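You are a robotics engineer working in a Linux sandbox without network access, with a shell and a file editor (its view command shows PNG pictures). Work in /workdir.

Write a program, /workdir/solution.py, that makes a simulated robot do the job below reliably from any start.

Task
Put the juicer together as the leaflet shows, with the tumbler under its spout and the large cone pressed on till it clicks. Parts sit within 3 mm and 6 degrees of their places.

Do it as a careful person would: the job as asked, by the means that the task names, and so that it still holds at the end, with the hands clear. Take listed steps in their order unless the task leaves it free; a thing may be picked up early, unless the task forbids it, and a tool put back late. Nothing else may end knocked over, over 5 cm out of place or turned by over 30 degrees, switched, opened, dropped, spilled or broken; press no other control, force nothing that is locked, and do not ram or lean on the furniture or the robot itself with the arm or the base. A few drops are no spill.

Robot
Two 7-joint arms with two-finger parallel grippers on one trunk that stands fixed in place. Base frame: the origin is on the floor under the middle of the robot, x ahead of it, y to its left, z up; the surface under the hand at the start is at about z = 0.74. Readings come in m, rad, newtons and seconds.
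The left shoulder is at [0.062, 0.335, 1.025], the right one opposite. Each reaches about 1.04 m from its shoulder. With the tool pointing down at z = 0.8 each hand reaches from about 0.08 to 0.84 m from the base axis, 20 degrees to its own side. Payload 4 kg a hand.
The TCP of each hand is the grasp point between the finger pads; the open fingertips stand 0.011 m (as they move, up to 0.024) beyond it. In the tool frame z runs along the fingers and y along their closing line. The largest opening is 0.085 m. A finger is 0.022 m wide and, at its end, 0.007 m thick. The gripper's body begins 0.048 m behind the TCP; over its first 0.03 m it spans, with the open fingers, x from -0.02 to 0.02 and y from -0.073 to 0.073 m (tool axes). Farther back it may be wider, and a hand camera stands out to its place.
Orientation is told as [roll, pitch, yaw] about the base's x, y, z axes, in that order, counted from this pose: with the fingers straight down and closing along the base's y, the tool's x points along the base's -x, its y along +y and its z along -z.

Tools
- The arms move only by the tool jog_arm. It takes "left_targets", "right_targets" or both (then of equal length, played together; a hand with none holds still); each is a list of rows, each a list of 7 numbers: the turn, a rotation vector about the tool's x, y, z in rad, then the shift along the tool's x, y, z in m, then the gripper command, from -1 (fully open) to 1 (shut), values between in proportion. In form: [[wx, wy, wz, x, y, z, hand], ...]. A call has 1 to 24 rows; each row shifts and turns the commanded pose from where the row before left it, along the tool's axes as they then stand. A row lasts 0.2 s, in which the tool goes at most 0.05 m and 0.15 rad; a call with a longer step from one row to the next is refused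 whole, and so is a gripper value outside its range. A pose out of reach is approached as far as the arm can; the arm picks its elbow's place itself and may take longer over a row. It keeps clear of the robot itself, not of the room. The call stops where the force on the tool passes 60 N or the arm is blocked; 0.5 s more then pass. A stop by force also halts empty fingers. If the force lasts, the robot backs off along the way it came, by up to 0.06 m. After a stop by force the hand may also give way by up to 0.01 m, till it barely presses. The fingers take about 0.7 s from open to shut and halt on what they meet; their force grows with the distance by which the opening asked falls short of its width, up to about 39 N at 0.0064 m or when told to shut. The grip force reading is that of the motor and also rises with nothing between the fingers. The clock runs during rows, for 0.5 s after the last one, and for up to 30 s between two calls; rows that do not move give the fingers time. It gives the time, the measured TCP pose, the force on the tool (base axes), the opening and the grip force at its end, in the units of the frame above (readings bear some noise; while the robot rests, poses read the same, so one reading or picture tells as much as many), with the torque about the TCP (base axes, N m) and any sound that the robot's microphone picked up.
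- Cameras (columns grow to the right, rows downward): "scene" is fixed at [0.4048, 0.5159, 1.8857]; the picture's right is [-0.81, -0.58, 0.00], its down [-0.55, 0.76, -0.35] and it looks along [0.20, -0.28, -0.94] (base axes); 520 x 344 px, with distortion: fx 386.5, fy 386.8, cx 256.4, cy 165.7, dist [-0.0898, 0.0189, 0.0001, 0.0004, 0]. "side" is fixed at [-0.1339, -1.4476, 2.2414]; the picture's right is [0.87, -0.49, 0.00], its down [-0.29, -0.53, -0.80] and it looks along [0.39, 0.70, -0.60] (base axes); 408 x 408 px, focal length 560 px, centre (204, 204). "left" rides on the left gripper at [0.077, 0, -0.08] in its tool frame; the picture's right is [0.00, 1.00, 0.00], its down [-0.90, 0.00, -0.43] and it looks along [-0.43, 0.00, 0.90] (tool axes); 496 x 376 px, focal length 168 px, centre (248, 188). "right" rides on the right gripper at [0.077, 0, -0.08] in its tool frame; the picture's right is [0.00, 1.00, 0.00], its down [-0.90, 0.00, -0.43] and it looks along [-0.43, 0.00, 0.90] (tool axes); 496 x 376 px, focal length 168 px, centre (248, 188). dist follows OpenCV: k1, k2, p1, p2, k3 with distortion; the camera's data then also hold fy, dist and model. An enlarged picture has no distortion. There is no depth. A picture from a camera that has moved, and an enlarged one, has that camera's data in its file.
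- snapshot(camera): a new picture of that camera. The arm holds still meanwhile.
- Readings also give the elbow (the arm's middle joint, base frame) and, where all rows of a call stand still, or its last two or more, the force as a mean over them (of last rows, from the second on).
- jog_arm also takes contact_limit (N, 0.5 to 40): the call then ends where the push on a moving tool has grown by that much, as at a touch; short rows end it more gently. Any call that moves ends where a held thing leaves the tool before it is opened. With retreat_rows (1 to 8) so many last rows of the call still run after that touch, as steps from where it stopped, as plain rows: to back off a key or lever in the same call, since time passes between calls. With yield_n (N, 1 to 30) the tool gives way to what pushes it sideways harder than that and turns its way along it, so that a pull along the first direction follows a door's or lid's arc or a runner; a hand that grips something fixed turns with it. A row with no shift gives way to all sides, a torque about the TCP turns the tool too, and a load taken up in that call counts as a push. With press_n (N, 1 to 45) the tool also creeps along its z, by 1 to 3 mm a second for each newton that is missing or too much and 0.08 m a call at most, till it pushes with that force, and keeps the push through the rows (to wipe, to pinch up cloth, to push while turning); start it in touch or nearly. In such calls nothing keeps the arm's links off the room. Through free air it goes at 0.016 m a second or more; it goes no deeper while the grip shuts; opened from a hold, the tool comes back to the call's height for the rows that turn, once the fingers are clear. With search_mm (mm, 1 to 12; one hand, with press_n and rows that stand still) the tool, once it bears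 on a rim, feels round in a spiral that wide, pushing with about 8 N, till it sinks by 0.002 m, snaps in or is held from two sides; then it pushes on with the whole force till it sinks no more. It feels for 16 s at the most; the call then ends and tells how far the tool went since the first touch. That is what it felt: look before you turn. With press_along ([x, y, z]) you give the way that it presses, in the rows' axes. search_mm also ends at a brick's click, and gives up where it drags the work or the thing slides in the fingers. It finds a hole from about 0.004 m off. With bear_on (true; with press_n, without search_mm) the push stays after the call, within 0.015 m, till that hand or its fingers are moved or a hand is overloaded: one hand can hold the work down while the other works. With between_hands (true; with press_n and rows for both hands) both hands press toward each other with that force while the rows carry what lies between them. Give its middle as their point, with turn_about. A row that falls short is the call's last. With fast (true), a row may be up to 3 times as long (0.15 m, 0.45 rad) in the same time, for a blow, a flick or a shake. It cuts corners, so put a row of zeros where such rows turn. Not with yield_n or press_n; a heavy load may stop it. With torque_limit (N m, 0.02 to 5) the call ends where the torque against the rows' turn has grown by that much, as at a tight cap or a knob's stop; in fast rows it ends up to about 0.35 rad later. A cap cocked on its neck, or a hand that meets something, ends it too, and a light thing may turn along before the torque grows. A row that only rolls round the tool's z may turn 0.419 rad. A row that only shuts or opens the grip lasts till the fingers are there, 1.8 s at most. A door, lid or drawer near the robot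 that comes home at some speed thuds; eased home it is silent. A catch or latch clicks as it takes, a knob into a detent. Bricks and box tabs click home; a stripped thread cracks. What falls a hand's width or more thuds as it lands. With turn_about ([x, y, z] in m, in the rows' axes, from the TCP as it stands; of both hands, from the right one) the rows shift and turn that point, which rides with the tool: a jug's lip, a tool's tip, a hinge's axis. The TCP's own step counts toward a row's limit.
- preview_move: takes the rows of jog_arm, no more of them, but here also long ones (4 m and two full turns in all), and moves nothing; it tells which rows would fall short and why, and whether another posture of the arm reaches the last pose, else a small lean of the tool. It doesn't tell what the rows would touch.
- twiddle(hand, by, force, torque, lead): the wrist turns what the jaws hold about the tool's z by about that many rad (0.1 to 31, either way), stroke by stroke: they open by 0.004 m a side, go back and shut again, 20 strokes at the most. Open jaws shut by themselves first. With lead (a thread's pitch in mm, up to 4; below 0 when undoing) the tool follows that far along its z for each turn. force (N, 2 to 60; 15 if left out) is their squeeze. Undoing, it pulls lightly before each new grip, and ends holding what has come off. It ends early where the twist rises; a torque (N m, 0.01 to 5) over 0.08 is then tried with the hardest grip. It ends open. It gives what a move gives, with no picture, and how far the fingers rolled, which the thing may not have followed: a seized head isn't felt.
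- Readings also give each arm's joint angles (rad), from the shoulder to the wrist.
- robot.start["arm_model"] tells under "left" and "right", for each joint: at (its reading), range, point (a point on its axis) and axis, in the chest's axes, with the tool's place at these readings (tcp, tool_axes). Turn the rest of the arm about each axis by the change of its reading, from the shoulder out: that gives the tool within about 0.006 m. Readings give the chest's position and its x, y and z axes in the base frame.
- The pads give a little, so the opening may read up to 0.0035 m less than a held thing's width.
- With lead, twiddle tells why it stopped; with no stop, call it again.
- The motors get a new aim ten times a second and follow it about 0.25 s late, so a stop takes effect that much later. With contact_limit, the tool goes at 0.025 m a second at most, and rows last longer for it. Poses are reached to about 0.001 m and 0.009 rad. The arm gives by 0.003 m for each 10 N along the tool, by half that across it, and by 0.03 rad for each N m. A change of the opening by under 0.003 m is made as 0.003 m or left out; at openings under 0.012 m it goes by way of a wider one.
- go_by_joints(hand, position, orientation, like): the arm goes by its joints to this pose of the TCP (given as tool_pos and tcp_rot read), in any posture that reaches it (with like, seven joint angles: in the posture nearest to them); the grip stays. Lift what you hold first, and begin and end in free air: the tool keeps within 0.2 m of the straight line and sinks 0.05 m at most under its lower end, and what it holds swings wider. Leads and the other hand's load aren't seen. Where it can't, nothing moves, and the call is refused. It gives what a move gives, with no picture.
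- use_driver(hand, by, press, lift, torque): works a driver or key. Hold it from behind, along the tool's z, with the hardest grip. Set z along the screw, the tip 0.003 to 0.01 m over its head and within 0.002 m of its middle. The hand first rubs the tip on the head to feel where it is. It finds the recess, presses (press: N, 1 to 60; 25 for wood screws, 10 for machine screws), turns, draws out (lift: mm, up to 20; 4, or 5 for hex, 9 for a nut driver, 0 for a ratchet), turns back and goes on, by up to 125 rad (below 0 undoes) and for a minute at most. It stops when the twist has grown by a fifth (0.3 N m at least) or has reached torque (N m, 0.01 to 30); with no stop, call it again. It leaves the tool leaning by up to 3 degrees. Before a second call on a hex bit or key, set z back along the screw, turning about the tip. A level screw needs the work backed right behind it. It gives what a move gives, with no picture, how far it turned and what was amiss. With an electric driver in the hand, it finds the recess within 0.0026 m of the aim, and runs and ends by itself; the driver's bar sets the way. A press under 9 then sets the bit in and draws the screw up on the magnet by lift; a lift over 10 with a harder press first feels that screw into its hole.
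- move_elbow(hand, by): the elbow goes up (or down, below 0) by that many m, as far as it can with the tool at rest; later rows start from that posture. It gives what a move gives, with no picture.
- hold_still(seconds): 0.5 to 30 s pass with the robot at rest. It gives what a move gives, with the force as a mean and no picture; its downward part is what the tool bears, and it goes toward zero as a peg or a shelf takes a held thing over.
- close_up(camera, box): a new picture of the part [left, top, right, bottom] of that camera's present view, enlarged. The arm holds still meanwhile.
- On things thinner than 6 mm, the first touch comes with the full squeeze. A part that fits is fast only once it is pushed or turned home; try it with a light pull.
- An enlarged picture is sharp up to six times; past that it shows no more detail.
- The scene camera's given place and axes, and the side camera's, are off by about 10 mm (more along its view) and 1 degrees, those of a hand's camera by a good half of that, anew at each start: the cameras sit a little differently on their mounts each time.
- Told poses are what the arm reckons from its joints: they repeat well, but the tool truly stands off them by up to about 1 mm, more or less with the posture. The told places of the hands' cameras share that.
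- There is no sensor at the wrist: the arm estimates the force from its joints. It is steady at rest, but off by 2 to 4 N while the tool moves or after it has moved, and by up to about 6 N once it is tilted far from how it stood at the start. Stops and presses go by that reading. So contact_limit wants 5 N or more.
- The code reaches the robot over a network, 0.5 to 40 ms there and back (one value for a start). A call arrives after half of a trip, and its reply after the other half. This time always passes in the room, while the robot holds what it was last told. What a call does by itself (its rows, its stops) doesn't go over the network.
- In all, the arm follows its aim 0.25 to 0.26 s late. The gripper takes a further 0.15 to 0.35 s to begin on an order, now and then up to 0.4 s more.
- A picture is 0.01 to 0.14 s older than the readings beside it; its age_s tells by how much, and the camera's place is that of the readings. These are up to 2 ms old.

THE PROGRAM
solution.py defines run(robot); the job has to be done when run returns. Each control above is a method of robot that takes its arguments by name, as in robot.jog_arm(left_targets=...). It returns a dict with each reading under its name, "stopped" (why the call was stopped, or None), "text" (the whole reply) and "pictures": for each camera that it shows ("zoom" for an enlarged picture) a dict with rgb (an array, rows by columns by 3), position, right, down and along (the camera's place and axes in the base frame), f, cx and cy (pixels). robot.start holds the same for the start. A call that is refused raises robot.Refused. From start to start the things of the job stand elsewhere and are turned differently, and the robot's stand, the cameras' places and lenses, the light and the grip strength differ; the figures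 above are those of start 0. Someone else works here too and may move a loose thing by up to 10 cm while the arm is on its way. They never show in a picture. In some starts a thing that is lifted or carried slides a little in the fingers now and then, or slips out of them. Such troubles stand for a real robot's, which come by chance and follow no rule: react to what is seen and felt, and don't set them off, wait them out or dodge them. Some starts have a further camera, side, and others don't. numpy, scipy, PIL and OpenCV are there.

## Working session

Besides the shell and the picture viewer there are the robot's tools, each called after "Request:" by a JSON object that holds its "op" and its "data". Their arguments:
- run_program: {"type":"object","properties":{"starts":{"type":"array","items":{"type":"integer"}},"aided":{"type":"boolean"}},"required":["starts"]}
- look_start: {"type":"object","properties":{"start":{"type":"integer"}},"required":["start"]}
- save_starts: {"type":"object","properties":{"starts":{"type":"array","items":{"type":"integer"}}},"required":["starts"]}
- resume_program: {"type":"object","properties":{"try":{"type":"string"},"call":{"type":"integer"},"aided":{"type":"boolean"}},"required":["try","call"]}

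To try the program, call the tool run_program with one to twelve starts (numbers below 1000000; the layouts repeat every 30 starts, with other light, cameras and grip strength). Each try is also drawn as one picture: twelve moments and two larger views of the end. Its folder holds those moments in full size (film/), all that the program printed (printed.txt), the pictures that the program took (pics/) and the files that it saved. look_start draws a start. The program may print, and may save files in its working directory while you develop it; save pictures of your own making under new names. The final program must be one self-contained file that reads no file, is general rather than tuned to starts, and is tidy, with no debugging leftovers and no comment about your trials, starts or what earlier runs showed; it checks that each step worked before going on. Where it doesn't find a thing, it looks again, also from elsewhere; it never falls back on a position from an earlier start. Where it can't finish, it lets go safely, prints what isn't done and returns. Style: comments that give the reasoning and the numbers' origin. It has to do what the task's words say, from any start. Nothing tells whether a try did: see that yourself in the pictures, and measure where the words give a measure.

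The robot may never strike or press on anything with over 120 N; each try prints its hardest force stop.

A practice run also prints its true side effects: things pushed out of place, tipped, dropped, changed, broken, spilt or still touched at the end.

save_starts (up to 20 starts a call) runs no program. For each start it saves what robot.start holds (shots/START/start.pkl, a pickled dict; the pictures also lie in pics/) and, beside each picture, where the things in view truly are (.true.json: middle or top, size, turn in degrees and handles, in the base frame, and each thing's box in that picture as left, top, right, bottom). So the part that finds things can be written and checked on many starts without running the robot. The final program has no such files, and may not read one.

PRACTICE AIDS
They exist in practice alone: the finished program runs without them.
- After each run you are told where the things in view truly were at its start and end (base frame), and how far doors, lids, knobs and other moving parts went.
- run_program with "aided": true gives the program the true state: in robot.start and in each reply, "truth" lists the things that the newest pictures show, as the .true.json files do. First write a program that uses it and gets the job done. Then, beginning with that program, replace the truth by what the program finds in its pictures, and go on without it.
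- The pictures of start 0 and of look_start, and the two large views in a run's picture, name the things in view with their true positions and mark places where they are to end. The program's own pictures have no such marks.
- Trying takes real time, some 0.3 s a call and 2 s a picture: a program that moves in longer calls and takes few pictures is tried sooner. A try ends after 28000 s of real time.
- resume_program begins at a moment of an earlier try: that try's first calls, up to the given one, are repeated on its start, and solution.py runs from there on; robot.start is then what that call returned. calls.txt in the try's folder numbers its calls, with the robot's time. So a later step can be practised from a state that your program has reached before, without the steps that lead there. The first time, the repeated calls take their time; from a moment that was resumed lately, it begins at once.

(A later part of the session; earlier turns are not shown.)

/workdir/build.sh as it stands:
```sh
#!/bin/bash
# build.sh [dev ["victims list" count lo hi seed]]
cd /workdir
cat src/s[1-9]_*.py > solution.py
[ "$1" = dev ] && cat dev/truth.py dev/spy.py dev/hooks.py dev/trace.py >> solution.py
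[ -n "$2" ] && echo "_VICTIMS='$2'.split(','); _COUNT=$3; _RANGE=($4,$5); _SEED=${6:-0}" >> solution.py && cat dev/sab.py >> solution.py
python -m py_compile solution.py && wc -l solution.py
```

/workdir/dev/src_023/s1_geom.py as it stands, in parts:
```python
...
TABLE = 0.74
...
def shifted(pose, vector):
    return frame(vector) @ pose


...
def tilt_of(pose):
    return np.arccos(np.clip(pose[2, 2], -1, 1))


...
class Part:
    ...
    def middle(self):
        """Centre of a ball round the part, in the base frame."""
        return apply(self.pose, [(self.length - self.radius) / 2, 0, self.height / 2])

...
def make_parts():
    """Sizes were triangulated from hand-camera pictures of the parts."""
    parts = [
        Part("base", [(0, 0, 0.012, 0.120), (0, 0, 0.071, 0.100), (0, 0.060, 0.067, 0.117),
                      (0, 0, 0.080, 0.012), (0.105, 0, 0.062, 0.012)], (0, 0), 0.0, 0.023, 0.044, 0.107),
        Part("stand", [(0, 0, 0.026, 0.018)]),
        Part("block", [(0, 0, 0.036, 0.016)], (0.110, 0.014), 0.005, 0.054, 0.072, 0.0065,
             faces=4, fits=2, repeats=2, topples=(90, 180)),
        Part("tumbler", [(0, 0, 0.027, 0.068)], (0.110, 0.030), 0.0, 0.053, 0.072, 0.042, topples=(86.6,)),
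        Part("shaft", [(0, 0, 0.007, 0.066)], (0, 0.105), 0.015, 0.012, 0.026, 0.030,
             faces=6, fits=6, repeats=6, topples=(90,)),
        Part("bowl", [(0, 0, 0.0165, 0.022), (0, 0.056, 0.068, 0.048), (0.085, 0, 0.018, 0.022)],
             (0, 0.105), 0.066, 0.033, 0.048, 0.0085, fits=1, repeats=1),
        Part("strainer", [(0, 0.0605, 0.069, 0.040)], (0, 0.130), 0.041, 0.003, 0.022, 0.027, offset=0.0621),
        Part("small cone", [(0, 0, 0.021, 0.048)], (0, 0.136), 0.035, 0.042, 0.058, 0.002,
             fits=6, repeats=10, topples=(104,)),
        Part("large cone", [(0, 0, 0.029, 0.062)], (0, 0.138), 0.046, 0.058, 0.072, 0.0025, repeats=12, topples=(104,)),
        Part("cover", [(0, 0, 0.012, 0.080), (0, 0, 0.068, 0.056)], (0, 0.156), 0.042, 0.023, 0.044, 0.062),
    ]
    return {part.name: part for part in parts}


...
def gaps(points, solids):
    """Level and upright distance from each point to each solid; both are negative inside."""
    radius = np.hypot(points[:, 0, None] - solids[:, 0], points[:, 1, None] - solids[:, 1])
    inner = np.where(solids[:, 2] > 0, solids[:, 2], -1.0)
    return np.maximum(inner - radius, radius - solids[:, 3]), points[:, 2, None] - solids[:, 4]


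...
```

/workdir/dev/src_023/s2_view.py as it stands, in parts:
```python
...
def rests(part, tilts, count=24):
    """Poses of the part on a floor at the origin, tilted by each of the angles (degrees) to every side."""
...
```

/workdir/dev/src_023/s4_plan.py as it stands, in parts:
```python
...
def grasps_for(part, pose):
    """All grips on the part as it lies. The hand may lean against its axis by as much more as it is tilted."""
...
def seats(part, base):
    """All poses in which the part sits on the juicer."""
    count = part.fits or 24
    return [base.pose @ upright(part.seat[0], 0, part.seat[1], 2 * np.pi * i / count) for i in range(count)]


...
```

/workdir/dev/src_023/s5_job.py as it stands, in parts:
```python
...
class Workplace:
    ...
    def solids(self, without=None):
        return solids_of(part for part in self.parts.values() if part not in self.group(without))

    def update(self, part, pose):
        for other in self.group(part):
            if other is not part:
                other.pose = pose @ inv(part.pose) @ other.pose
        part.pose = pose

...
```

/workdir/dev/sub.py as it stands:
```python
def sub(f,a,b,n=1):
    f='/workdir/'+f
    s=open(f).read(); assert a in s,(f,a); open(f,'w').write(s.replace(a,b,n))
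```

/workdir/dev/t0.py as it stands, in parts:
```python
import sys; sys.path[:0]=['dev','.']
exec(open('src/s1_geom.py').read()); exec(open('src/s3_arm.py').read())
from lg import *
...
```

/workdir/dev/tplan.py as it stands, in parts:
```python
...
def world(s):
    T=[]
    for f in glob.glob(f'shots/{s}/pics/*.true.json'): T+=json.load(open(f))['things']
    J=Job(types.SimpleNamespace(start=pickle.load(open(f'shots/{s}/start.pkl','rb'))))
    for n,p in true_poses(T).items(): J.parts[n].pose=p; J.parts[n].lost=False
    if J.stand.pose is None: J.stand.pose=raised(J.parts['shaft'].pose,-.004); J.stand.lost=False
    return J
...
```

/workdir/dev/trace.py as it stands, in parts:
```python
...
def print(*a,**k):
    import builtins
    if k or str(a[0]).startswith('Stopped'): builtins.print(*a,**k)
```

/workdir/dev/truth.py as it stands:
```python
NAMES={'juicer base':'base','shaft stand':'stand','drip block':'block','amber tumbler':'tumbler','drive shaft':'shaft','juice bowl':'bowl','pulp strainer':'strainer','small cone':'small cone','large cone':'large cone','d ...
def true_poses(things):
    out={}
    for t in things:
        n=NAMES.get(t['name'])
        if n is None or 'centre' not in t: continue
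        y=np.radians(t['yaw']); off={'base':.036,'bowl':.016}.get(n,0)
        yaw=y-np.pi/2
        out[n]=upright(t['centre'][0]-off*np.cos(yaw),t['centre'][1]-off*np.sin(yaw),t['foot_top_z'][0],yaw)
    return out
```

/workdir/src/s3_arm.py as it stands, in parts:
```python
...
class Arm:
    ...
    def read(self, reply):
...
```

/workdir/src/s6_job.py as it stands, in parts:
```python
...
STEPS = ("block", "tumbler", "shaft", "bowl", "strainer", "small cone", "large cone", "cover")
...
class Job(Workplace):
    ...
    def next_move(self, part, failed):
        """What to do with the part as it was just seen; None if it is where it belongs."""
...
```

```bash
cd /workdir && cat src/s5_job.py
```

```text
# ---------------------------------------------------------------- knowing where things are

SURE = 0.45         # support from which a fit is believed; a wrong place stays under 0.3
CLEAR = 0.72        # support from which one picture is enough
BY_SIZE = ("base", "cover", "bowl", "strainer", "tumbler", "large cone", "small cone", "stand", "block")
FLOORS = {"base": 0.105, "bowl": 0.109, "strainer": 0.134}     # of the juicer's top, with that part on
STAND_FLOOR = 0.004
AREA = (0.36, 0.60, 0)      # half the size of the worktop that is searched


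class Workplace:
    """The parts as last seen, and the arms that look at them."""

    def __init__(self, robot):
        self.robot = robot
        self.arms = {side: Arm(robot, side) for side in SIDE}
        self.parts = make_parts()
        self.base, self.stand = self.parts["base"], self.parts["stand"]
        self.seen_by = None     # the arm whose camera measured the juicer last

    def group(self, part):
        """The parts that move as one with this one."""
        return [other for other in self.parts.values() if other is part or (other.placed and part is self.base)]

    def body(self, part):
        return [(SHAPES[other.name], inv(part.pose) @ other.pose) for other in self.group(part)]

    def others(self, part):
        return [other for other in self.parts.values() if not other.lost and other not in self.group(part)]

    def shapes(self, part):
        return [(SHAPES[other.name], other.pose) for other in self.others(part)]

    def solids(self, without=None):
        return solids_of(part for part in self.parts.values() if part not in self.group(without))

    def update(self, part, pose):
        for other in self.group(part):
            if other is not part:
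                other.pose = pose @ inv(part.pose) @ other.pose
        part.pose = pose

    def on_juicer(self, part):
        x, y, _ = apply(inv(self.base.pose), part.middle)
        return -0.08 < x < 0.15 and abs(y) < 0.08 and SHAPES[part.name].lowest(part.pose) > TABLE + 0.01

    def park(self, arm):
        """Out to the arm's own side, where it is in nobody's way."""
        if apart(arm.pose, arm.home) > 0.01:
            with suppress(Trouble):
                arm.travel(arm.home, self.solids(), 0.03)
            if apart(arm.pose, arm.home) > 0.01 or arm.joints[1] < 0.1 or abs(arm.joints[2]) > 0.9:
                arm.unwind()

    def go(self, arm, goal, margin=0.025):
        for other in self.arms.values():
            # The wrist flips over where a way passes through its straight position.
            if other is not arm or (not arm.load and excesses(arm.side, np.array(arm.sweep(goal)))[1:].max() > 0.5):
                self.park(other)
        arm.travel(goal, self.solids(arm.load), margin)

    def survey_poses(self, arm, x=0.56):
        """A row of poses from the arm's side to the middle, high over the tallest thing, looking down."""
        side = SIDE[arm.side]
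        return [frame((x, y * side + 0.03, 1.08), tool_axes(-side * np.pi / 2, 0.2)) for y in (0.45, 0.25, 0.05)]

    def calibrate(self, arm):
        """Find how the camera sits on its mount from where it sees the open fingers, against several backgrounds."""
        views = []
        for x in (0.56, 0.5):
            for pose in self.survey_poses(arm, x):
                self.go(arm, pose)
                views.append(View(arm.picture([110, 170, 386, 376]), np.eye(4), CAMERA))
            error, share = locate(views, [(FINGERS, np.eye(4))], np.eye(4), [0.02] * 3 + [0.03] * 3,
                                  pivot=frame((0, 0, -0.02)), size=0.03)
            if share > SURE:
                arm.mount = inv(error) @ CAMERA
                arm.grey = arm.look().table_colour()
                return
        raise Trouble(f"the {arm.side} camera does not show its fingers")

    def survey(self, arm, x=0.56):
        views = []
        for pose in self.survey_poses(arm, x)[::-1]:
            self.go(arm, pose)
            views.append(arm.look())
        return views

    def take_stock(self):
        """A first, rough place for every part. The big ones come first, since they hide the small."""
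        views = []
        for arm in self.arms.values():
            arm.unwind()
        for arm in self.arms.values():
            self.calibrate(arm)
            views += self.survey(arm)
        for part in map(self.parts.get, BY_SIZE):
            for pose in self.candidates(part, views, WORKTOP, AREA)[:1]:
                part.pose, part.lost = pose, False
        if not self.stand.lost:
            self.parts["shaft"].pose, self.parts["shaft"].lost = self.in_stand(), False

    def in_stand(self):
        """Where the shaft is kept. It is too thin to be picked out from afar."""
        return raised(self.stand.pose, STAND_FLOOR)

    def candidates(self, part, views, centre, spans, tilts=(), least=0.2):
        """Up to three likely poses of the part in a region, upright or at one of the tilts."""
        taken = solids_of(other for other in self.others(part) if other.name != "shaft") * [1, 1, 0, 1, 1]

        def allowed(pose):
            return spans[2] or gaps(apply(pose, [UP * part.height / 2]), taken)[0].min(initial=1) > 0.3 * part.radius

        standing = rests(part, [0], 12)[:12 // part.fits if part.faces else 1]
        found = leaders([item for poses, step in ((standing, min(0.004, part.radius / 3.5)), (rests(part, tilts), 0.004))
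                         for item in scan(views, part, poses, centre, spans, self.shapes(part), allowed, step)], part, 1)
        return [pose for score, pose in found[:3] if score > max(least, 0.75 * found[0][0])]

    def glance(self, arm):
        """Follow loose parts that someone has moved, so that the hands do not run into them."""
        view = arm.look()
        for part in map(self.parts.get, BY_SIZE):
            if not part.lost and part.pose[2, 3] < TABLE + 0.001 and self.group(part) == [part] and part is not arm.load:
                agreed, in_sight = agreement([view], self.body(part), part.pose, self.shapes(part), grid([0.004, 0.004, 0], 0.002))
                if in_sight.max() > 20 and agreed.max() < 0.25 * in_sight.max():
                    for pose in self.candidates(part, [view], part.pose[:3, 3], (0.12, 0.12, 0), least=SURE)[:1]:
                        part.pose = pose

    def hidden(self, part, eye):
        """Share of the part's girth that other parts hide from the eye."""
        girth = apply(part.pose, ring(part.radius, 0.75 * part.height))
        return np.mean(np.any([shape.hides(apply(inv(pose), girth), apply(inv(pose), eye))
                               for shape, pose in self.shapes(part)], axis=0))

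    def tour(self, target, distance, arms, part=None):
        """Take a camera to places that show the target, and the part there, yielding its arm: from above first."""
        used = []
        for slant in (0, 0.25, 0.5, 0.75):
            for heading in np.radians([0, 50, -50, 100, -100, 150, -150] if slant else [0]):
                direction = rot(UP * heading) @ [np.sin(slant), 0, -np.cos(slant)]
                if (any(direction @ other > np.cos(0.45) for other in used)
                        or (part and self.hidden(part, target - distance * direction) > 0.4)):
                    continue
                for arm in arms:
                    pose = easiest(arm, viewpoints(target, direction, distance), self.solids(), 0.03)
                    if pose is not None and strain(arm.side, pose) < 0.4:
                        used.append(direction)
                        arms = sorted(arms, key=lambda other: other is not arm)
                        try:
                            self.go(arm, pose)
                            yield arm
                        except Trouble:
                            self.park(arm)
                        break

    def fit(self, views, part, stages, pivot=None):
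        """Fit the part with ever more freedom. A change of height and tilt is taken only if it is clearly better."""
        best, best_share = part.pose, -1
        for spans in stages:
            start = best if best_share > SURE else part.pose
            pose, share = locate(views, self.body(part), start, spans, self.shapes(part),
                                 frame(apply(start, UP * part.height / 2)) if pivot is None else pivot, max(part.radius, 0.04))
            if share > best_share + 0.08 * (spans[2] > 0):
                best, best_share = pose, share
            if best_share > 0.85:
                break
        return best, best_share

    def measure(self, arm, part, reach):
        """Correct the part's place by an enlarged picture from where the arm is. False if it does not show there."""
        pose, share = self.fit([arm.look(part.middle, part.extent + reach)], part, [[reach, reach, 0, 0, 0, 0]])
        if share > SURE:
            self.update(part, pose)
        return share > SURE

    def sight_juicer(self, arm):
        """Correct the juicer's place if enough of it shows past the hand and its load. False if it is gone."""
        view = arm.look(apply(self.base.pose, [0.03, 0, 0.1]), 0.11)
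        if agreement([view], self.body(self.base), self.base.pose, self.shapes(self.base))[1, 0] < 60:
            return True
        pose, share = self.fit([view], self.base, [[0.004, 0.004, 0, 0, 0, 0.01], [0.012, 0.012, 0, 0, 0, 0.1]])
        if share > SURE:
            self.update(self.base, pose)
        return share > 0.3

    def confirm(self, part, arms):
        """Look closely at the part's supposed place. If in doubt, look from more sides and allow any height and tilt."""
        shape, views, share = SHAPES[part.name], [], 0.0
        level = tilt_of(part.pose) < 0.01
        turn = 0.15 if part is self.base or not level else np.pi / part.repeats if part.repeats else 0.0
        # With the turn known the shifts are swept more finely, which tells the block's grooves apart.
        stages = [[0.012, 0.012, 0, 0, 0, turn], [0.008, 0.008, 0, 0, 0, 0]]
        for arm in self.tour(part.middle, 0.13 + part.height / 2 + part.extent / 2, arms, part):
            if not views and self.on_juicer(part):
                self.seen_by = arm if self.sight_juicer(arm) else None
            views.append(arm.look(part.middle, part.extent + 0.012))
            if len(views) == 2 and part is not self.base:
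                stages.append([0.008, 0.008, 0.01, 0.15, 0.15, min(turn, 0.1)])
            found, share = self.fit(views, part, stages)
            if part.name == "bowl":
                share = min(share, 0.15 + support(views, [(Shape(**SPOUT), np.eye(4))], found, [(shape, found)])[0])
            if len(views) == 3 or (len(views) == 2 and share < 0.25) or (share > CLEAR - 0.1 * (part is self.base) and (level or len(views) == 2)):
                break
        if share > SURE:
            in_stand = part.name == "shaft" and apart(found, self.in_stand()) < 0.006
            self.update(part, settled(part, found, TABLE + STAND_FLOOR * in_stand))
            self.seen_by = arm if part is self.base else self.seen_by
        part.lost = share <= SURE
        return share > SURE

    def look_round(self, centre, radius, arms):
        """Views of all that is within the radius of a point, from three sides."""
        return [arm.look(centre, radius) for arm in islice(self.tour(centre, 0.15 + radius, arms), 3)]

    def searches(self, part, arms):
        """Poses to try for a missing part: near where it was, on the juicer, propped on something, anywhere."""
        propped = range(15, 121, 15) if part.topples else (10, 20, 30, 45, 60, 75)
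        if part.pose is not None:
            centre, was_up = np.array([*part.middle[:2], TABLE]), part.middle[2] > TABLE + FLOORS["base"]
            views = self.look_round(centre, 0.2, arms)
            if part is self.base and views:
                yield self.fit(views, part, [[0.11, 0.11, 0, 0, 0, 0.4]])[0]
            yield from self.candidates(part, views, centre, (0.2, 0.2, 0), part.topples)
            if was_up:
                top = self.base.pose[:3, 3] + UP * (0.024 + max(z for name, z in FLOORS.items() if self.parts[name].placed))
                yield from self.candidates(part, self.look_round(top, 0.11, arms), top, (0.056, 0.056, 0.024), propped)
            if part is not self.base:
                yield from self.candidates(part, views, centre + UP * 0.008, (0.12, 0.12, 0.008), propped)
        for x in (0.56, 0.46):
            views = [view for arm in self.arms.values() for view in self.survey(arm, x)]
            yield from self.candidates(part, views, WORKTOP, AREA, part.topples)

    def examine(self, part, arm=None):
        """Make sure of the part's pose, with that arm's camera if it can. If the part is gone, search for it."""
        if part.name == "shaft" and (part.pose is None or np.isclose(part.pose[2, 3], TABLE + STAND_FLOOR)):
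            self.examine(self.stand)
            part.pose, part.lost = self.in_stand(), False
        place = frame(WORKTOP) if part.pose is None else part.pose
        arms = sorted(self.arms.values(), key=lambda other: (other is not arm, apart(other.pose, place)))
        if not part.lost and self.confirm(part, arms):
            return
        last_seen = part.pose
        for pose in self.searches(part, arms):
            self.update(part, pose)
            if self.confirm(part, arms):
                return
        self.update(part, last_seen)
        raise DeadEnd(f"the {part.name} is not to be found")


def settled(part, pose, floor):
    """A fitted pose, made exact where the part plainly stands or lies on a floor at that height."""
    middle, tilt, axes = apply(pose, UP * part.height / 2), tilt_of(pose), pose[:3, :3]
    resting = SHAPES[part.name].lowest(pose) < floor + 0.0025
    if resting and tilt < 0.06:
        axes = rot(UP * yaw_of(pose))
    elif TOPPLED < tilt < np.pi - TOPPLED:
        axes = rot(UP * np.arctan2(pose[0, 2], -pose[1, 2])) @ rot([tilt, 0, 0])
    pose = frame(middle, axes) @ frame(-UP * part.height / 2)
    return raised(pose, floor - SHAPES[part.name].lowest(pose)) if resting else pose
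```

```bash
cd /workdir && cat src/s6_job.py
```

```text
# ---------------------------------------------------------------- the job

STEPS = ("block", "tumbler", "shaft", "bowl", "strainer", "small cone", "large cone", "cover")
RESTS_ON = {"tumbler": "block", "strainer": "bowl", "small cone": "strainer", "large cone": "small cone", "cover": "strainer"}

# Turns to try, in degrees, when a keyed part does not go down. The steps are less than each key's play: the
# spout, for one, has 2.6 mm in its notch. The small cone's socket is hidden under it.
TURNS = {"block": (0, 3, -3), "shaft": (0, 15, -15, 30), "bowl": (0, 2, -2, 4, -4), "small cone": (0, 12, 24, -12, -24)}


class Job(Workplace):

    def misfit(self, part):
        """How far the part is from its seat, as a share of the 3 mm and 6 degrees allowed.

        Parts on the axis centre themselves once they are down, so more error of sight is put up with there.
        One that is caught on an edge stands at least 5 mm high or 5 degrees aslant.
        """
        local, leeway = inv(self.base.pose) @ part.pose, 0.003 if part.seat[0] else 0.007
        turn = abs(wrap(yaw_of(local), 2 * np.pi / part.fits)) if part.name in ("block", "bowl") else 0.0
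        return max(np.hypot(local[0, 3] - part.seat[0], local[1, 3]) / leeway, abs(local[2, 3] - part.seat[1]) / 0.0045,
                   turn / np.radians(6), tilt_of(local) / np.radians(4.5))

    def way_in(self, part):
        """Shifts from the seat that the part passes on its way in. Those on the base's nose come low from the front."""
        over, front = UP * (part.entry + HOVER), 0.04 * self.base.pose[:3, 0]
        if part.name == "tumbler" and self.parts["bowl"].placed:       # the spout leaves it 7 mm of headroom
            return [front + over, front + UP * 0.0035, UP * 0.0035]
        return [front / 2 + over, over] if part.seat[0] else [over]

    def resting_places(self, part):
        """Lists of poses in which the part may be left, one for each bare spot: upright and near ones first."""
        spots = np.array([0.54, 0.05, TABLE]) + grid([0.16, 0.40, 0], 0.04)
        room = gaps(spots, self.solids(part) * [1, 1, 0, 1, 1])[0].min(1) - part.extent
        cost = np.linalg.norm(spots - part.pose[:3, 3], axis=1) - 3 * np.minimum(room, 0.07)
        spots = [spots[i] for i in np.argsort(cost) if room[i] > 0.02]
        for tilt in (0, *part.topples[:1]):
            for spot in [self.in_stand()[:3, 3]] if part.name == "shaft" and not tilt else spots[:45:3]:
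                yield [shifted(rest, spot) for rest in rests(part, [tilt], 12)]

    def workable(self, base_pose, margin):
        """Whether a hand will reach each part and its seat, with the juicer there and built up that far."""
        scene = dict(self.parts)
        for part in self.group(self.base):
            scene[part.name] = replace(part, pose=base_pose @ inv(self.base.pose) @ part.pose)
        for name in (name for name in STEPS if not self.parts[name].placed):
            part = scene.pop(name)
            solids, goals = solids_of(scene.values()), seats(part, scene["base"])
            juicer = np.linalg.norm(solids[:, :2] - base_pose[:2, 3], axis=1, keepdims=True) < 0.01
            if not part.lost and not plan_move(part, part.pose, [part.pose], solids + juicer * [0, 0, 0, margin, margin]):
                return False
            if not plan_move(part, goals[0], goals[:1], solids, part.entry):
                return False
            scene[name] = replace(part, pose=goals[0])
        return True

    def slides(self, part, shifts):
        """Those of the shifts that take the part no closer than 5 mm to anything, or no closer than it is."""
        solids, hull = self.solids(part), apply(part.pose, part.hull())
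        least = min(clearance(hull, solids), 0.005)
        return [shift for shift in shifts if all(clearance(hull + share * shift, solids) > least for share in (0.3, 0.6, 1))]

    def plan_room(self, failed):
        """The least shift of the juicer that leaves the hands good room; None if there is none."""
        solids = self.solids(self.base)
        for shift in self.slides(self.base, sorted(grid([0.12, 0.12, 0], 0.02), key=np.linalg.norm)[1:]):
            goal = shifted(self.base.pose, shift)
            if self.parts["shaft"].placed:
                plan = plan_shove(self.base, shift, solids, failed)
            else:
                plan = plan_move(self.base, self.base.pose, [goal], solids, failed=failed)
            if plan and self.workable(goal, 0.025):
                return plan
        return None

    def plan_nudge(self, part, failed):
        """A push that gets the part to where it can be gripped. A lying one goes straight only along or across its axis."""
        shifts = apply(spin(yaw_of(part.pose)), ring(0.07, 0, 4 if tilt_of(part.pose) > TOPPLED else 12))
        solids, choices = self.solids(part), [(np.inf, None)]
        for shift in self.slides(part, shifts):
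            plan = plan_shove(part, shift, solids, failed)
            then = plan and plan_move(part, plan.goal, [plan.goal], solids)
            choices += [(plan.cost + then.cost, plan)] if then else []
        return min(choices, key=lambda choice: choice[0])[1]

    def plan_to_seat(self, part, start, failed=()):
        loose_turn = np.radians(min(TURNS.get(part.name, [0])))
        plan = plan_move(part, start, seats(part, self.base), self.solids(part), part.entry, loose_turn, failed)
        return plan and replace(plan, seat=inv(self.base.pose) @ plan.goal)

    def plan_relay(self, part, failed):
        """A move to a place on the table from which the part can be taken to its seat, or at least stood up."""
        solids = self.solids(part)

        def way_on(pose):
            plan = self.plan_to_seat(part, pose)
            if not plan and tilt_of(pose) > TOPPLED:
                spot = self.in_stand()[:3, 3] if part.name == "shaft" else (*pose[:2, 3], TABLE)
                plan = plan_move(part, pose, [upright(*spot, k * np.pi / 6) for k in range(12)], solids)
            return plan.cost if plan else np.inf

        for goals in self.resting_places(part):
            if plan_move(part, part.pose, goals, solids):
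                costs = [way_on(goal) for goal in goals]
                goals = [goal for goal, cost in zip(goals, costs) if cost < min(costs) + 1.5]
                plan = goals and plan_move(part, part.pose, goals, solids, failed=failed)
                if plan:
                    return plan
        return None

    def check_hold(self, arm):
        """See how the part lies in the fingers now. Between the pads it can only slide in their plane."""
        part = arm.load
        part.pose = before = arm.pose @ arm.hold
        pivot = frame(apply(arm.pose, [0, 0, fingertip(part.width) - PAD]), rot(UP * yaw_of(arm.pose[:3, :3] @ DOWNWARD)))
        stages = [[0.003, 0.001, 0, 0, 0, 0], [0.012, 0.001, 0.025, 0.04, 0.25, 0.06 * (part.fits == 1)]]
        pose, share = self.fit([arm.look(part.middle, part.extent + 0.01)], part, stages, pivot)
        if share > SURE:
            part.pose, arm.hold = pose, inv(arm.pose) @ pose
        return apart(before, part.pose) < 0.002 and angle_between(before, part.pose) < 0.03

    def take(self, arm, part, grasp):
        arm.grip(part.opening)
        self.go(arm, backed(part.pose @ grasp, standoff(part)), 0.012)
        # Someone may have moved the part, or its neighbours, while the hand was on its way.
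        still_there = self.measure(arm, part, 0.008)
        self.glance(arm)
        if not still_there:
            raise Trouble("it is no longer where it was")
        if room(part, grasp, part.pose, self.solids(part), part.opening) <= 0:
            raise Trouble("something has come in the way")
        goal = part.pose @ grasp
        arm.line(backed(goal, 0.02))
        arm.settle(arm.aim)
        if arm.line(goal, 0.004, contact_limit=10) and apart(arm.pose, goal) > 0.003:
            raise Trouble("the fingers met something")
        if not self.measure(arm, part, 0.003):
            raise Trouble("it is not between the fingers")
        arm.grip(0.0)
        if abs(arm.gap - part.width) > 0.004:
            raise Trouble(f"the fingers closed to {arm.gap * 1000:.0f} mm on it")
        for other in self.arms.values():
            other.heard_snap &= part.name != "large cone"
        arm.load, arm.hold = part, inv(arm.pose) @ part.pose
        arm.hold[1, 3] = inv(grasp)[1, 3]      # closing centres the part between the pads

    def lift(self, arm):
        part, start = arm.load, arm.aim
        for shift in self.way_in(part)[::-1] if self.on_juicer(part) or part.name == "shaft" else [UP * SKIM]:
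            arm.line(shifted(start, shift), 0.006)
        self.check_hold(arm)

    def lower(self, arm, goal, searches=2):
        """Down till the part touches. If that is too soon, feel round for the way in. Returns the height left."""
        def height():
            return (arm.pose @ arm.hold)[2, 3] - goal[2, 3]

        arm.line(raised(goal, -0.012) @ inv(arm.hold), 0.003, contact_limit=8)
        before = np.inf
        for _ in range(searches):
            if arm.load.down < height() < before - 0.0015:
                before = height()
                arm.follow([arm.aim] * 3, press_n=10, search_mm=4, press_along=(-arm.pose[2, :3]).tolist())
        return height()

    def work_in(self, arm, goal, height):
        """Lower the part into its seat from that height, at other turns if it will not go."""
        part = arm.load
        for searches in (0, 2) if part.name in ("bowl", "small cone") else (2,):
            for turn in np.radians(TURNS.get(part.name, [0])):
                arm.line(raised(goal @ spin(turn), height) @ inv(arm.hold), 0.006)
                arm.settle(arm.aim)
                if self.lower(arm, goal @ spin(turn), searches) > 0.003:
                    self.check_hold(arm)        # bearing on one edge, it may have tipped in the fingers
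                height = apply(arm.pose @ arm.hold, ring(part.radius, 0))[:, 2].max() - goal[2, 3]
                if height < -0.008:
                    raise BadSeat("its seat is not under it")
                if height < part.down:
                    return
                height += 0.004
                arm.line(raised(arm.pose, 0.004))       # turning in touch would drag the light base along
        raise BadSeat("it does not go down")

    def release(self, arm):
        part, arm.load = arm.load, None
        self.update(part, arm.pose @ arm.hold)
        arm.grip(part.width + SLACK)
        arm.line(raised(arm.aim, 0.012), 0.006)
        self.withdraw(arm, standoff(part))

    def withdraw(self, arm, distance):
        """Back along the fingers, and up till there is room to open them wide, out of the camera's sight."""
        pose = backed(arm.aim, distance)
        rise = rise_to_clear(apply(pose, hand_outline(MAX_OPENING)), self.solids(), 0.005)
        for height in (0, rise) if rise > 0 else (0,):
            arm.line(within_reach(arm.side, raised(pose, height)), 0.015)
        arm.grip(MAX_OPENING)

    def seat(self, arm, seat):
        """Bring the held part to a pose in the base's frame and let go."""
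        part = arm.load
        way = self.way_in(part)
        self.go(arm, shifted(self.base.pose @ seat, way[0]) @ inv(arm.hold), HOVER)
        for _ in range(3):
            if self.check_hold(arm):
                break
            arm.line(shifted(self.base.pose @ seat, way[0]) @ inv(arm.hold), 0.006)
        if not self.sight_juicer(arm):
            raise Trouble("the juicer is no longer where it was")
        for shift in way[1:]:
            arm.line(shifted(self.base.pose @ seat, shift) @ inv(arm.hold), 0.006)
        self.work_in(arm, self.base.pose @ seat, way[-1][2])
        self.release(arm)
        part.pose = self.base.pose @ upright(part.seat[0], 0, part.seat[1], yaw_of(inv(self.base.pose) @ part.pose))
        self.glance(arm)

    def set_down(self, arm, goal):
        """Leave the held part on the table, or the shaft in its stand."""
        part = arm.load
        hover = raised(goal, 2 * HOVER if part.name == "shaft" else HOVER)
        self.go(arm, hover @ inv(arm.hold), HOVER)
        self.check_hold(arm)
        arm.line(hover @ inv(arm.hold), 0.006)
        if self.lower(arm, goal) > 0.008:
            raise Trouble("something is in the way under it")
        self.release(arm)
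        part.pose = goal

    def shove(self, arm, part, plan):
        start = part.pose @ plan.grasp
        arm.grip(0.0)
        self.go(arm, raised(start, 0.04), 0.012)
        if not arm.line(start, 0.004, contact_limit=10) or apart(arm.pose, start) < 0.003:
            arm.line(plan.goal @ plan.grasp, 0.004, pressing=True, contact_limit=30 if part is self.base else 10)
            self.update(part, shifted(part.pose, (arm.pose - start)[:3, 3] * [1, 1, 0]))
            part.lost, self.seen_by = True, None        # it may have rolled or turned aside
        arm.line(shifted(arm.pose, (start - arm.pose)[:3, 3] / 6), 0.006)
        self.withdraw(arm, 0.0)

    def back_off(self, arm, part):
        """After a mishap: put the part down if it is still held, and get the empty hand clear."""
        arm.aim = arm.pose
        if arm.load:
            self.glance(arm)
            for goals in self.resting_places(part):
                tool = easiest(arm, [raised(goal, 0.04) @ inv(arm.hold) for goal in goals], self.solids(part), 0.008)
                if tool is not None and arm.load:
                    with suppress(Trouble):
                        self.set_down(arm, raised(tool @ arm.hold, -0.04))
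        if arm.load:
            self.lower(arm, raised(arm.pose @ arm.hold, -0.25), 0)
            self.release(arm)
        elif arm.opening < MAX_OPENING:
            arm.grip(max(arm.opening, part.width + SLACK))
            self.withdraw(arm, standoff(part))

    def next_move(self, part, failed):
        """What to do with the part as it was just seen; None if it is where it belongs."""
        if part is self.base:
            return None if len(failed) > 2 or self.workable(part.pose, 0.01) else self.plan_room(failed)
        # The first two tries have to leave a margin for the error of sight.
        if self.misfit(part) < (0.6 if 0 < len(failed) < 3 else 1.0):
            return None
        plan = (self.plan_to_seat(part, part.pose, failed) or self.plan_relay(part, failed)
                or self.plan_nudge(part, failed) or self.plan_room(failed))
        if plan is None:
            raise DeadEnd("there is no room to take it")
        return plan

    def move(self, plan):
        arm, part = self.arms[plan.side], plan.part
        if plan.seat is not None and self.seen_by is not arm:
            self.examine(self.base, arm)    # the two arms' reckonings differ by a millimetre or two
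        if plan.shove:
            return self.shove(arm, part, plan)
        self.take(arm, part, plan.grasp)
        if part is self.base:       # too heavy to hang from its short hub, so it is slid over the table
            arm.line(shifted(arm.aim, overshot((plan.goal - part.pose)[:3, 3])), 0.004, pressing=True, contact_limit=30)
            self.release(arm)
            self.update(part, upright(*part.pose[:2, 3], TABLE, yaw_of(part.pose)))
            self.seen_by = None
            return
        self.lift(arm)
        if plan.seat is None:
            self.set_down(arm, plan.goal)
        else:
            self.seat(arm, plan.seat)

    def click(self, cone):
        """Press on the cone's tip with shut fingers, harder step by step, till it snaps home."""
        tip = apply(cone.pose, [0, 0, cone.height])
        choices = []
        for lean in np.radians(np.arange(0, 31, 5)):
            for yaw in np.arange(24) * np.pi / 12:
                axes = tool_axes(yaw, lean)
                pose = frame(tip - axes @ [-min(lean * 0.015, 0.006), 0, fingertip(0)], axes)
                choices += [(strain(side, raised(pose, 0.02)) + (lean / 0.3) ** 2, side, pose) for side in SIDE]
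        _, side, pose = min(choices, key=lambda choice: choice[0])
        arm = self.arms[side]
        self.go(arm, raised(pose, 0.04), 0.012)
        arm.grip(0.0)
        arm.line(raised(pose, 0.012))
        arm.settle(arm.aim)
        unloaded = arm.force[2]
        arm.line(raised(pose, -0.008), 0.002, contact_limit=8)
        # The arm is a spring of about 1 N per mm. It also yields sideways, which is steered against.
        for _ in range(22):
            x, y, sunk = pose[:3, 3] - arm.pose[:3, 3]
            if self.snapped() or arm.force[2] - unloaded > 50 or sunk > 0.009:
                break
            arm.follow([shifted(arm.aim, [x / 3, y / 3, -0.003])], pressing=True)
        arm.line(raised(pose, 0.04), 0.01)
        arm.grip(MAX_OPENING)
        if not self.snapped():
            raise Trouble("it did not click")
        cone.pose = raised(cone.pose, -0.002)

    def snapped(self):
        """Whether the large cone has clicked since it was last picked up."""
        return any(arm.heard_snap for arm in self.arms.values())

    def attend(self, part):
        """Look at the part and move it, until it is seen where it belongs."""
        part.placed, failed, patience = False, [], 10
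        while patience > 0:
            patience -= 1
            try:
                if self.seen_by is None and part is not self.base:
                    self.examine(self.base)
                self.examine(part)
                plan = self.next_move(part, failed)
                if plan is None:
                    if part.name == "large cone" and not self.snapped():
                        self.click(part)
                    part.placed = True
                    return
                failed.append(plan.part.pose @ plan.grasp)      # if there is a next round, this grip did not do it
                self.move(plan)
            except (Trouble, self.robot.Refused) as trouble:
                print(f"{part.name}: {trouble}; looking again")
                patience -= 3 * isinstance(trouble, DeadEnd)
                self.seen_by = None
                for arm in self.arms.values():
                    with suppress(Trouble):
                        self.back_off(arm, part)
                if isinstance(trouble, BadSeat) and part.name in RESTS_ON:
                    self.attend(self.parts[RESTS_ON[part.name]])
        raise Trouble(f"the {part.name} could not be put in its place")

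    def run(self):
        self.take_stock()
        # The tumbler is the only part that nothing holds, so it gets another look at the end.
        for name in ("base", *STEPS, "tumbler"):
            self.attend(self.parts[name])


def run(robot):
    job = Job(robot)
    try:
        job.run()
    except (Trouble, robot.Refused) as trouble:
        print(f"Stopped: {trouble}. Not in place:", ", ".join(name for name in STEPS if not job.parts[name].placed))
    for arm in job.arms.values():
        with suppress(Trouble):
            job.park(arm)
```

```bash
cd /workdir && ./build.sh && ls && ls dev && cat dev/replay.py dev/sub.py dev/sab2.py && cat dev/tsweep.py dev/tplan.py
```

```text
1606 solution.py
__pycache__
build.sh
dev
pics
runs
shots
solution.py
src
start0
tools_mont.py
v
K.pkl
best.pkl
bund.py
c1.py
c2.py
c3.py
cal.py
calls.py
clk.py
env.py
fix.pkl
fix2.pkl
g0.py
g1.py
g2.py
hooks.py
lg.py
mounts.pkl
o1.py
o2.py
o3.py
o4.py
ot.py
ov.py
post.py
pr.sh
pts.pkl
replay.py
sab.py
sab2.py
slips.py
spy.py
src_015
src_017
src_019
src_021
src_022
src_023
sub.py
sum.py
t0.py
t1.py
t10.py
t11.py
t12.py
t13.py
t14.py
t15.py
t16.py
t17.py
t2.py
t3.py
t4.py
t5.py
t6.py
t7.py
t8.py
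t9.py
t_c.py
t_col.py
t_s.py
t_s2.py
tplan.py
tr.sh
trace.py
truth.py
tshove.py
tsweep.py
tune.py
tune2.py
vis0.py
x1.py
x2.py
x3.py
x4.py
x_lib.py
y1.py
y2.py
y3.py
# helpers to rebuild a Job from a logged call
exec(open('dev/env.py').read())
import types
for _f in ('s5_job','s6_job'): exec(compile(open(f'src/{_f}.py').read(),_f,'exec'))
class Rep:
    def __init__(s,run):
        s.run=run; s.L=load(run); s.G={e['kw']['camera']:bview(run,e).table_colour() for e in s.L if e['call']=='close_up' and 'calibrate' in e['tag'] and e['kw']['box'][0]<5}
    def views(s,a,b,pat=''):
        vs=[bview(s.run,e) for e in s.L[a:b+1] if e['call']=='close_up' and re.search(pat,e['tag'])]
        for v in vs: v.grey=s.G[v.side]
        return vs
    def job(s,n,current):
        e=next(e for e in s.L[n:] if 'belief' in e); J=Job(types.SimpleNamespace(start=s.L[0]))
        for m,p in e['belief'].items(): J.parts[m].pose=p; J.parts[m].lost=p is None; J.parts[m].placed=m in ('base',*STEPS[:STEPS.index(current)])
        return J
    def true(s,n,name):
        return next(t for e in s.L[n:] for t in e.get('truth') or [] if e['pics'] and NAMES.get(t['name'])==name)
def sub(f,a,b,n=1):
    f='/workdir/'+f
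    s=open(f).read(); assert a in s,(f,a); open(f,'w').write(s.replace(a,b,n))


# ---- second saboteur: topples one part in the carry, then forces a nudge; forces one shove of the juicer
_ARMED=[None]; _S={}
_travel=Arm.travel; _follow=Arm.follow
def _travel2(s,*a,**k):
    _ARMED[0]=_S.pop('drop '+s.load.name,None) if s.load else None
    return _travel(s,*a,**k)
def _follow2(s,poses,**k):
    f,_ARMED[0]=_ARMED[0],None
    if f is None: return _follow(s,poses,**k)
    n=max(1,int(round(f*len(poses)))); _follow(s,poses[:n]); p=s.load
    s.line(within_reach(s.side,raised(s.aim,max(0,.9-s.aim[2,3]))))
    c=[s.aim@frame(axes=rot(v)) for v in ring(.9,0,12)]; s.line(min(c,key=lambda q:excesses(s.side,q).max()+(q[2,2]>-.4)))
    p.pose,p.lost,s.load=s.pose@s.hold,True,None
    _say('STOP! dropping',p.name,'at',apply(inv(_JOB[0].base.pose),p.pose[:3,3])*1e3)
    s.grip(MAX_OPENING); s.robot.hold_still(seconds=3); s.robot.snapshot(camera='scene'); _say('STOP! lies',_rel(p.name)); _S['nudge '+p.name]=1
    s.line(raised(s.aim,.05))
    raise Trouble('it slipped out of the fingers')
Arm.travel=_travel2; Arm.follow=_follow2
_next=Job.next_move
def _next2(s,p,failed):
    if _S.pop('nudge '+p.name,0): return s.plan_nudge(p,failed) or _next(s,p,failed)
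    if _S.pop('shove '+p.name,0):
        for sh in s.slides(s.base,_RNG[0].permutation(ring(.06,0,12))):
            pl=plan_shove(s.base,sh,s.solids(s.base),[])
            if pl and s.workable(pl.goal,.02): _say('STOP! shove',sh*1e3); return pl
    return _next(s,p,failed)
Job.next_move=_next2
_init=Job.__init__; _RNG=[0]
def _init2(s,robot):
    _init(s,robot); r=_RNG[0]=np.random.default_rng(int(abs(robot.start['pictures']['scene']['position'][0])*1e7))
    _S['drop '+str(r.choice(['block','tumbler','shaft']))]=r.uniform(.2,.6); _S['drop '+str(r.choice(['small cone','large cone']))]=r.uniform(.2,.5); _S['shove '+str(r.choice(STEPS[3:]))]=1
Job.__init__=_init2
# worst excess along the loaded sweeps of the planned moves
exec(open('dev/tplan.py').read().split("if __name__")[0])
rng=np.random.default_rng(0); T=[]; names='span near x twist bend+ bend- roll'.split()
for s in range(20):
    J=world(s); o=[]
    pl=J.next_move(J.base,[])
    if pl: o.append(f'early {((pl.goal-J.base.pose)[:2,3]*1e3).round()}'); J.base.pose=pl.goal
    for n in STEPS:
        p=J.parts[n]
        if sys.argv[1]=='fall':
            if not p.topples: p.pose=seats(p,J.base)[0]; p.placed=True; continue
            while True:
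                c=p.pose[:3,3]+rng.uniform(0,1)*(J.base.pose[:3,3]-p.pose[:3,3])+rng.normal(0,.03,3); c[2]=TABLE
                if gaps(c[None],J.solids(p)*[1,1,0,1,1])[0].min()>p.extent: break
            R=rests(p,p.topples); p.pose=shifted(R[rng.integers(len(R))],c)
        for k in range(5):
            pl=J.plan_to_seat(p,p.pose); done=pl is not None
            try: pl=pl or J.plan_relay(p,[])
            except Trouble: o.append(f'{n[:4]}:NONE({gaps(p.middle[None],J.solids(p))[0].min()*1e3:.0f},{np.degrees(tilt_of(p.pose)):.0f})'); break
            a=J.arms[pl.side]; a.aim=p.pose@pl.grasp; a.load=p; a.hold=inv(pl.grasp); a.joints=[0]*6+[-SIDE[pl.side]*posture(pl.side,a.aim).roll]
            a.aim=raised(a.aim,.008); a.opening=a.gap=p.width; t=time.time(); P=np.array(a.route(shifted(pl.goal,J.way_in(p)[0] if done else UP*.015)@pl.grasp,J.solids(p),HOVER)); E=excesses(pl.side,P); a.load=None; T.append(time.time()-t); z=(P@a.hold)[:,2,3].max()-TABLE
            if n in('block','tumbler') and z>.05 and done: o.append(f'{n[:4]}:z{z*1e3:.0f}')
            for i in range(1,7):
                if E[i].max()>max(.6,E[i,[0,-1]].max()+.1): o.append(f'{n[:4]}:{names[i]} {E[i,0]:.1f}/{E[i].max():.1f}/{E[i,-1]:.1f}')
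            p.pose=pl.goal
            if done: break
        p.pose=seats(p,J.base)[0]; p.placed=True
    if o: print(s,' '.join(o),flush=True)
print(np.percentile(T,[50,90,100]))
import json,glob,time,pickle,sys,types
exec(open('solution.py').read().split('NAMES={')[0]); exec(open('dev/truth.py').read())
def lean(g): return round(np.degrees(np.arctan2(g[2,0],-g[2,2])))
def world(s):
    T=[]
    for f in glob.glob(f'shots/{s}/pics/*.true.json'): T+=json.load(open(f))['things']
    J=Job(types.SimpleNamespace(start=pickle.load(open(f'shots/{s}/start.pkl','rb'))))
    for n,p in true_poses(T).items(): J.parts[n].pose=p; J.parts[n].lost=False
    if J.stand.pose is None: J.stand.pose=raised(J.parts['shaft'].pose,-.004); J.stand.lost=False
    return J
if __name__=='__main__':
  rng=np.random.default_rng(int(sys.argv[2]) if len(sys.argv)>2 else 0)
  for s in range(20):
    J=world(s); o=[];t0=time.time()
    pl=J.next_move(J.base,[])
    if pl: o.append(f'early {((pl.goal-J.base.pose)[:2,3]*1e3).round()} {pl.side} {lean(pl.grasp)}'); J.base.pose=pl.goal
    for n in STEPS:
        p=J.parts[n]; txt=n[:4]+':'
        if sys.argv[1]=='fall':
            if not p.topples: p.pose=seats(p,J.base)[0]; p.placed=True; continue
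            while True:
                c=p.pose[:3,3]+rng.uniform(0,1)*(J.base.pose[:3,3]-p.pose[:3,3])+rng.normal(0,.03,3); c[2]=TABLE
                if gaps(c[None],J.solids(p)*[1,1,0,1,1])[0].min()>p.extent: break
            R=rests(p,p.topples); p.pose=shifted(R[rng.integers(len(R))],c)
        for k in range(5):
            pl=J.plan_to_seat(p,p.pose); done=pl is not None
            try: pl=pl or J.plan_relay(p,[])
            except Trouble: txt+=f'NONE({gaps(p.middle[None],J.solids(p))[0].min()*1e3:.0f},{np.degrees(tilt_of(p.pose)):.0f})'; break
            txt+=f"{pl.side[0]}{lean(pl.grasp)}/{pl.cost:.1f}"+('' if done else '>'); p.pose=pl.goal
            if done: break
        o.append(txt); p.pose=seats(p,J.base)[0]; p.placed=True
    print(s,' '.join(o),round(time.time()-t0,1),flush=True)
```

```bash
cd /workdir && cat > /tmp/e.py <<'E'
exec(open('dev/sub.py').read())
sub('src/s1_geom.py','fits=6, repeats=10, topples=(104,))','fits=6, repeats=10, topples=(102,))')
sub('src/s1_geom.py','repeats=12, topples=(104,))','repeats=12, topples=(115,))')
E
python /tmp/e.py; ./build.sh; cat > dev/tfall.py <<'E'
exec(open('dev/tplan.py').read().split("if __name__")[0])
rng=np.random.default_rng(int(sys.argv[2]) if len(sys.argv)>2 else 0); names=sys.argv[1].split(',')
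for s in range(20):
    J=world(s); o=[];t0=time.time()
    pl=J.next_move(J.base,[])
    if pl: J.base.pose=pl.goal
    J.base.placed=True
    for n in STEPS:
        p=J.parts[n]; txt=n[:4]+':'
        if n in names:
            while True:
                c=p.pose[:3,3]+rng.uniform(0,1)*(J.base.pose[:3,3]-p.pose[:3,3])+rng.normal(0,.03,3); c[2]=TABLE
                if gaps(c[None],J.solids(p)*[1,1,0,1,1])[0].min()>p.extent: break
            R=rests(p,p.topples); p.pose=shifted(R[rng.integers(len(R))],c)
            for k in range(5):
                try: pl=J.next_move(p,[])
                except Trouble: txt+=f'NONE({gaps(p.middle[None],J.solids(p))[0].min()*1e3:.0f},{np.degrees(tilt_of(p.pose)):.0f})'; break
                L=lambda P: round(np.degrees(np.arccos(-P[2,2])))*(1 if P[2,0]>=0 else -1)
                txt+=f"{'S'*pl.shove}{'B'*(pl.part is J.base)}{pl.side[0]}{L(pl.part.pose@pl.grasp)},{L(pl.goal@pl.grasp)}@{np.degrees(tilt_of(pl.goal)):.0f}/{pl.cost:.1f}"+('' if pl.seat is not None else '>')
                J.update(pl.part,landed(pl.goal) if 'landed' in globals() and pl.seat is None else pl.goal)
                if pl.seat is not None: break
            o.append(txt)
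        p.pose=seats(p,J.base)[0]; p.placed=True
    print(s,' '.join(o),round(time.time()-t0,1),flush=True)
E
timeout 550 python dev/tfall.py "large cone"
```

```text
1606 solution.py
0 larg:Sl17,17@115/0.4>Sl34,34@115/0.4>Sr-17,-17@115/0.8>Sl34,34@115/0.4>Sr-17,-17@115/0.8> 207.2
1 larg:Sr-17,-17@115/0.1>Sr-17,-17@115/0.1>Sr-17,-17@115/0.1>Sr-17,-17@115/0.1>Sr-34,-34@115/2.3> 204.5
```

```bash
cd /workdir && cat > /tmp/t.py <<'E'
exec(open('dev/tplan.py').read().split("if __name__")[0])
J=world(0); p=J.parts['large cone']
for n in ('large cone','small cone'):
  p=J.parts[n]
  P=shifted(rests(p,p.topples)[0],[.55,0,TABLE])
  G=grasps_for(p,P)
  print(n,len(G),'foot z',P[2,3]-TABLE)
  T=P@G
  wl=np.degrees(np.arccos(-T[:,2,2])); pl=np.degrees(np.arccos(-G[:,2,2]))
  for a in range(20,70,5):
    m=wl<=a+.1
    print(a, pl[m].min().round() if m.any() else None)
E
python /tmp/t.py
```

```text
large cone 1314 foot z 0.035336730586451814
20 95.0
25 90.0
30 85.0
35 80.0
40 75.0
45 70.0
50 65.0
55 60.0
60 55.0
65 nan
small cone 1158 foot z 0.02303603990522307
20 85.0
25 80.0
30 75.0
35 70.0
40 65.0
45 60.0
50 55.0
55 50.0
60 45.0
65 40.0/tmp/t.py:9: RuntimeWarning: invalid value encountered in arccos
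  wl=np.degrees(np.arccos(-T[:,2,2])); pl=np.degrees(np.arccos(-G[:,2,2]))
```

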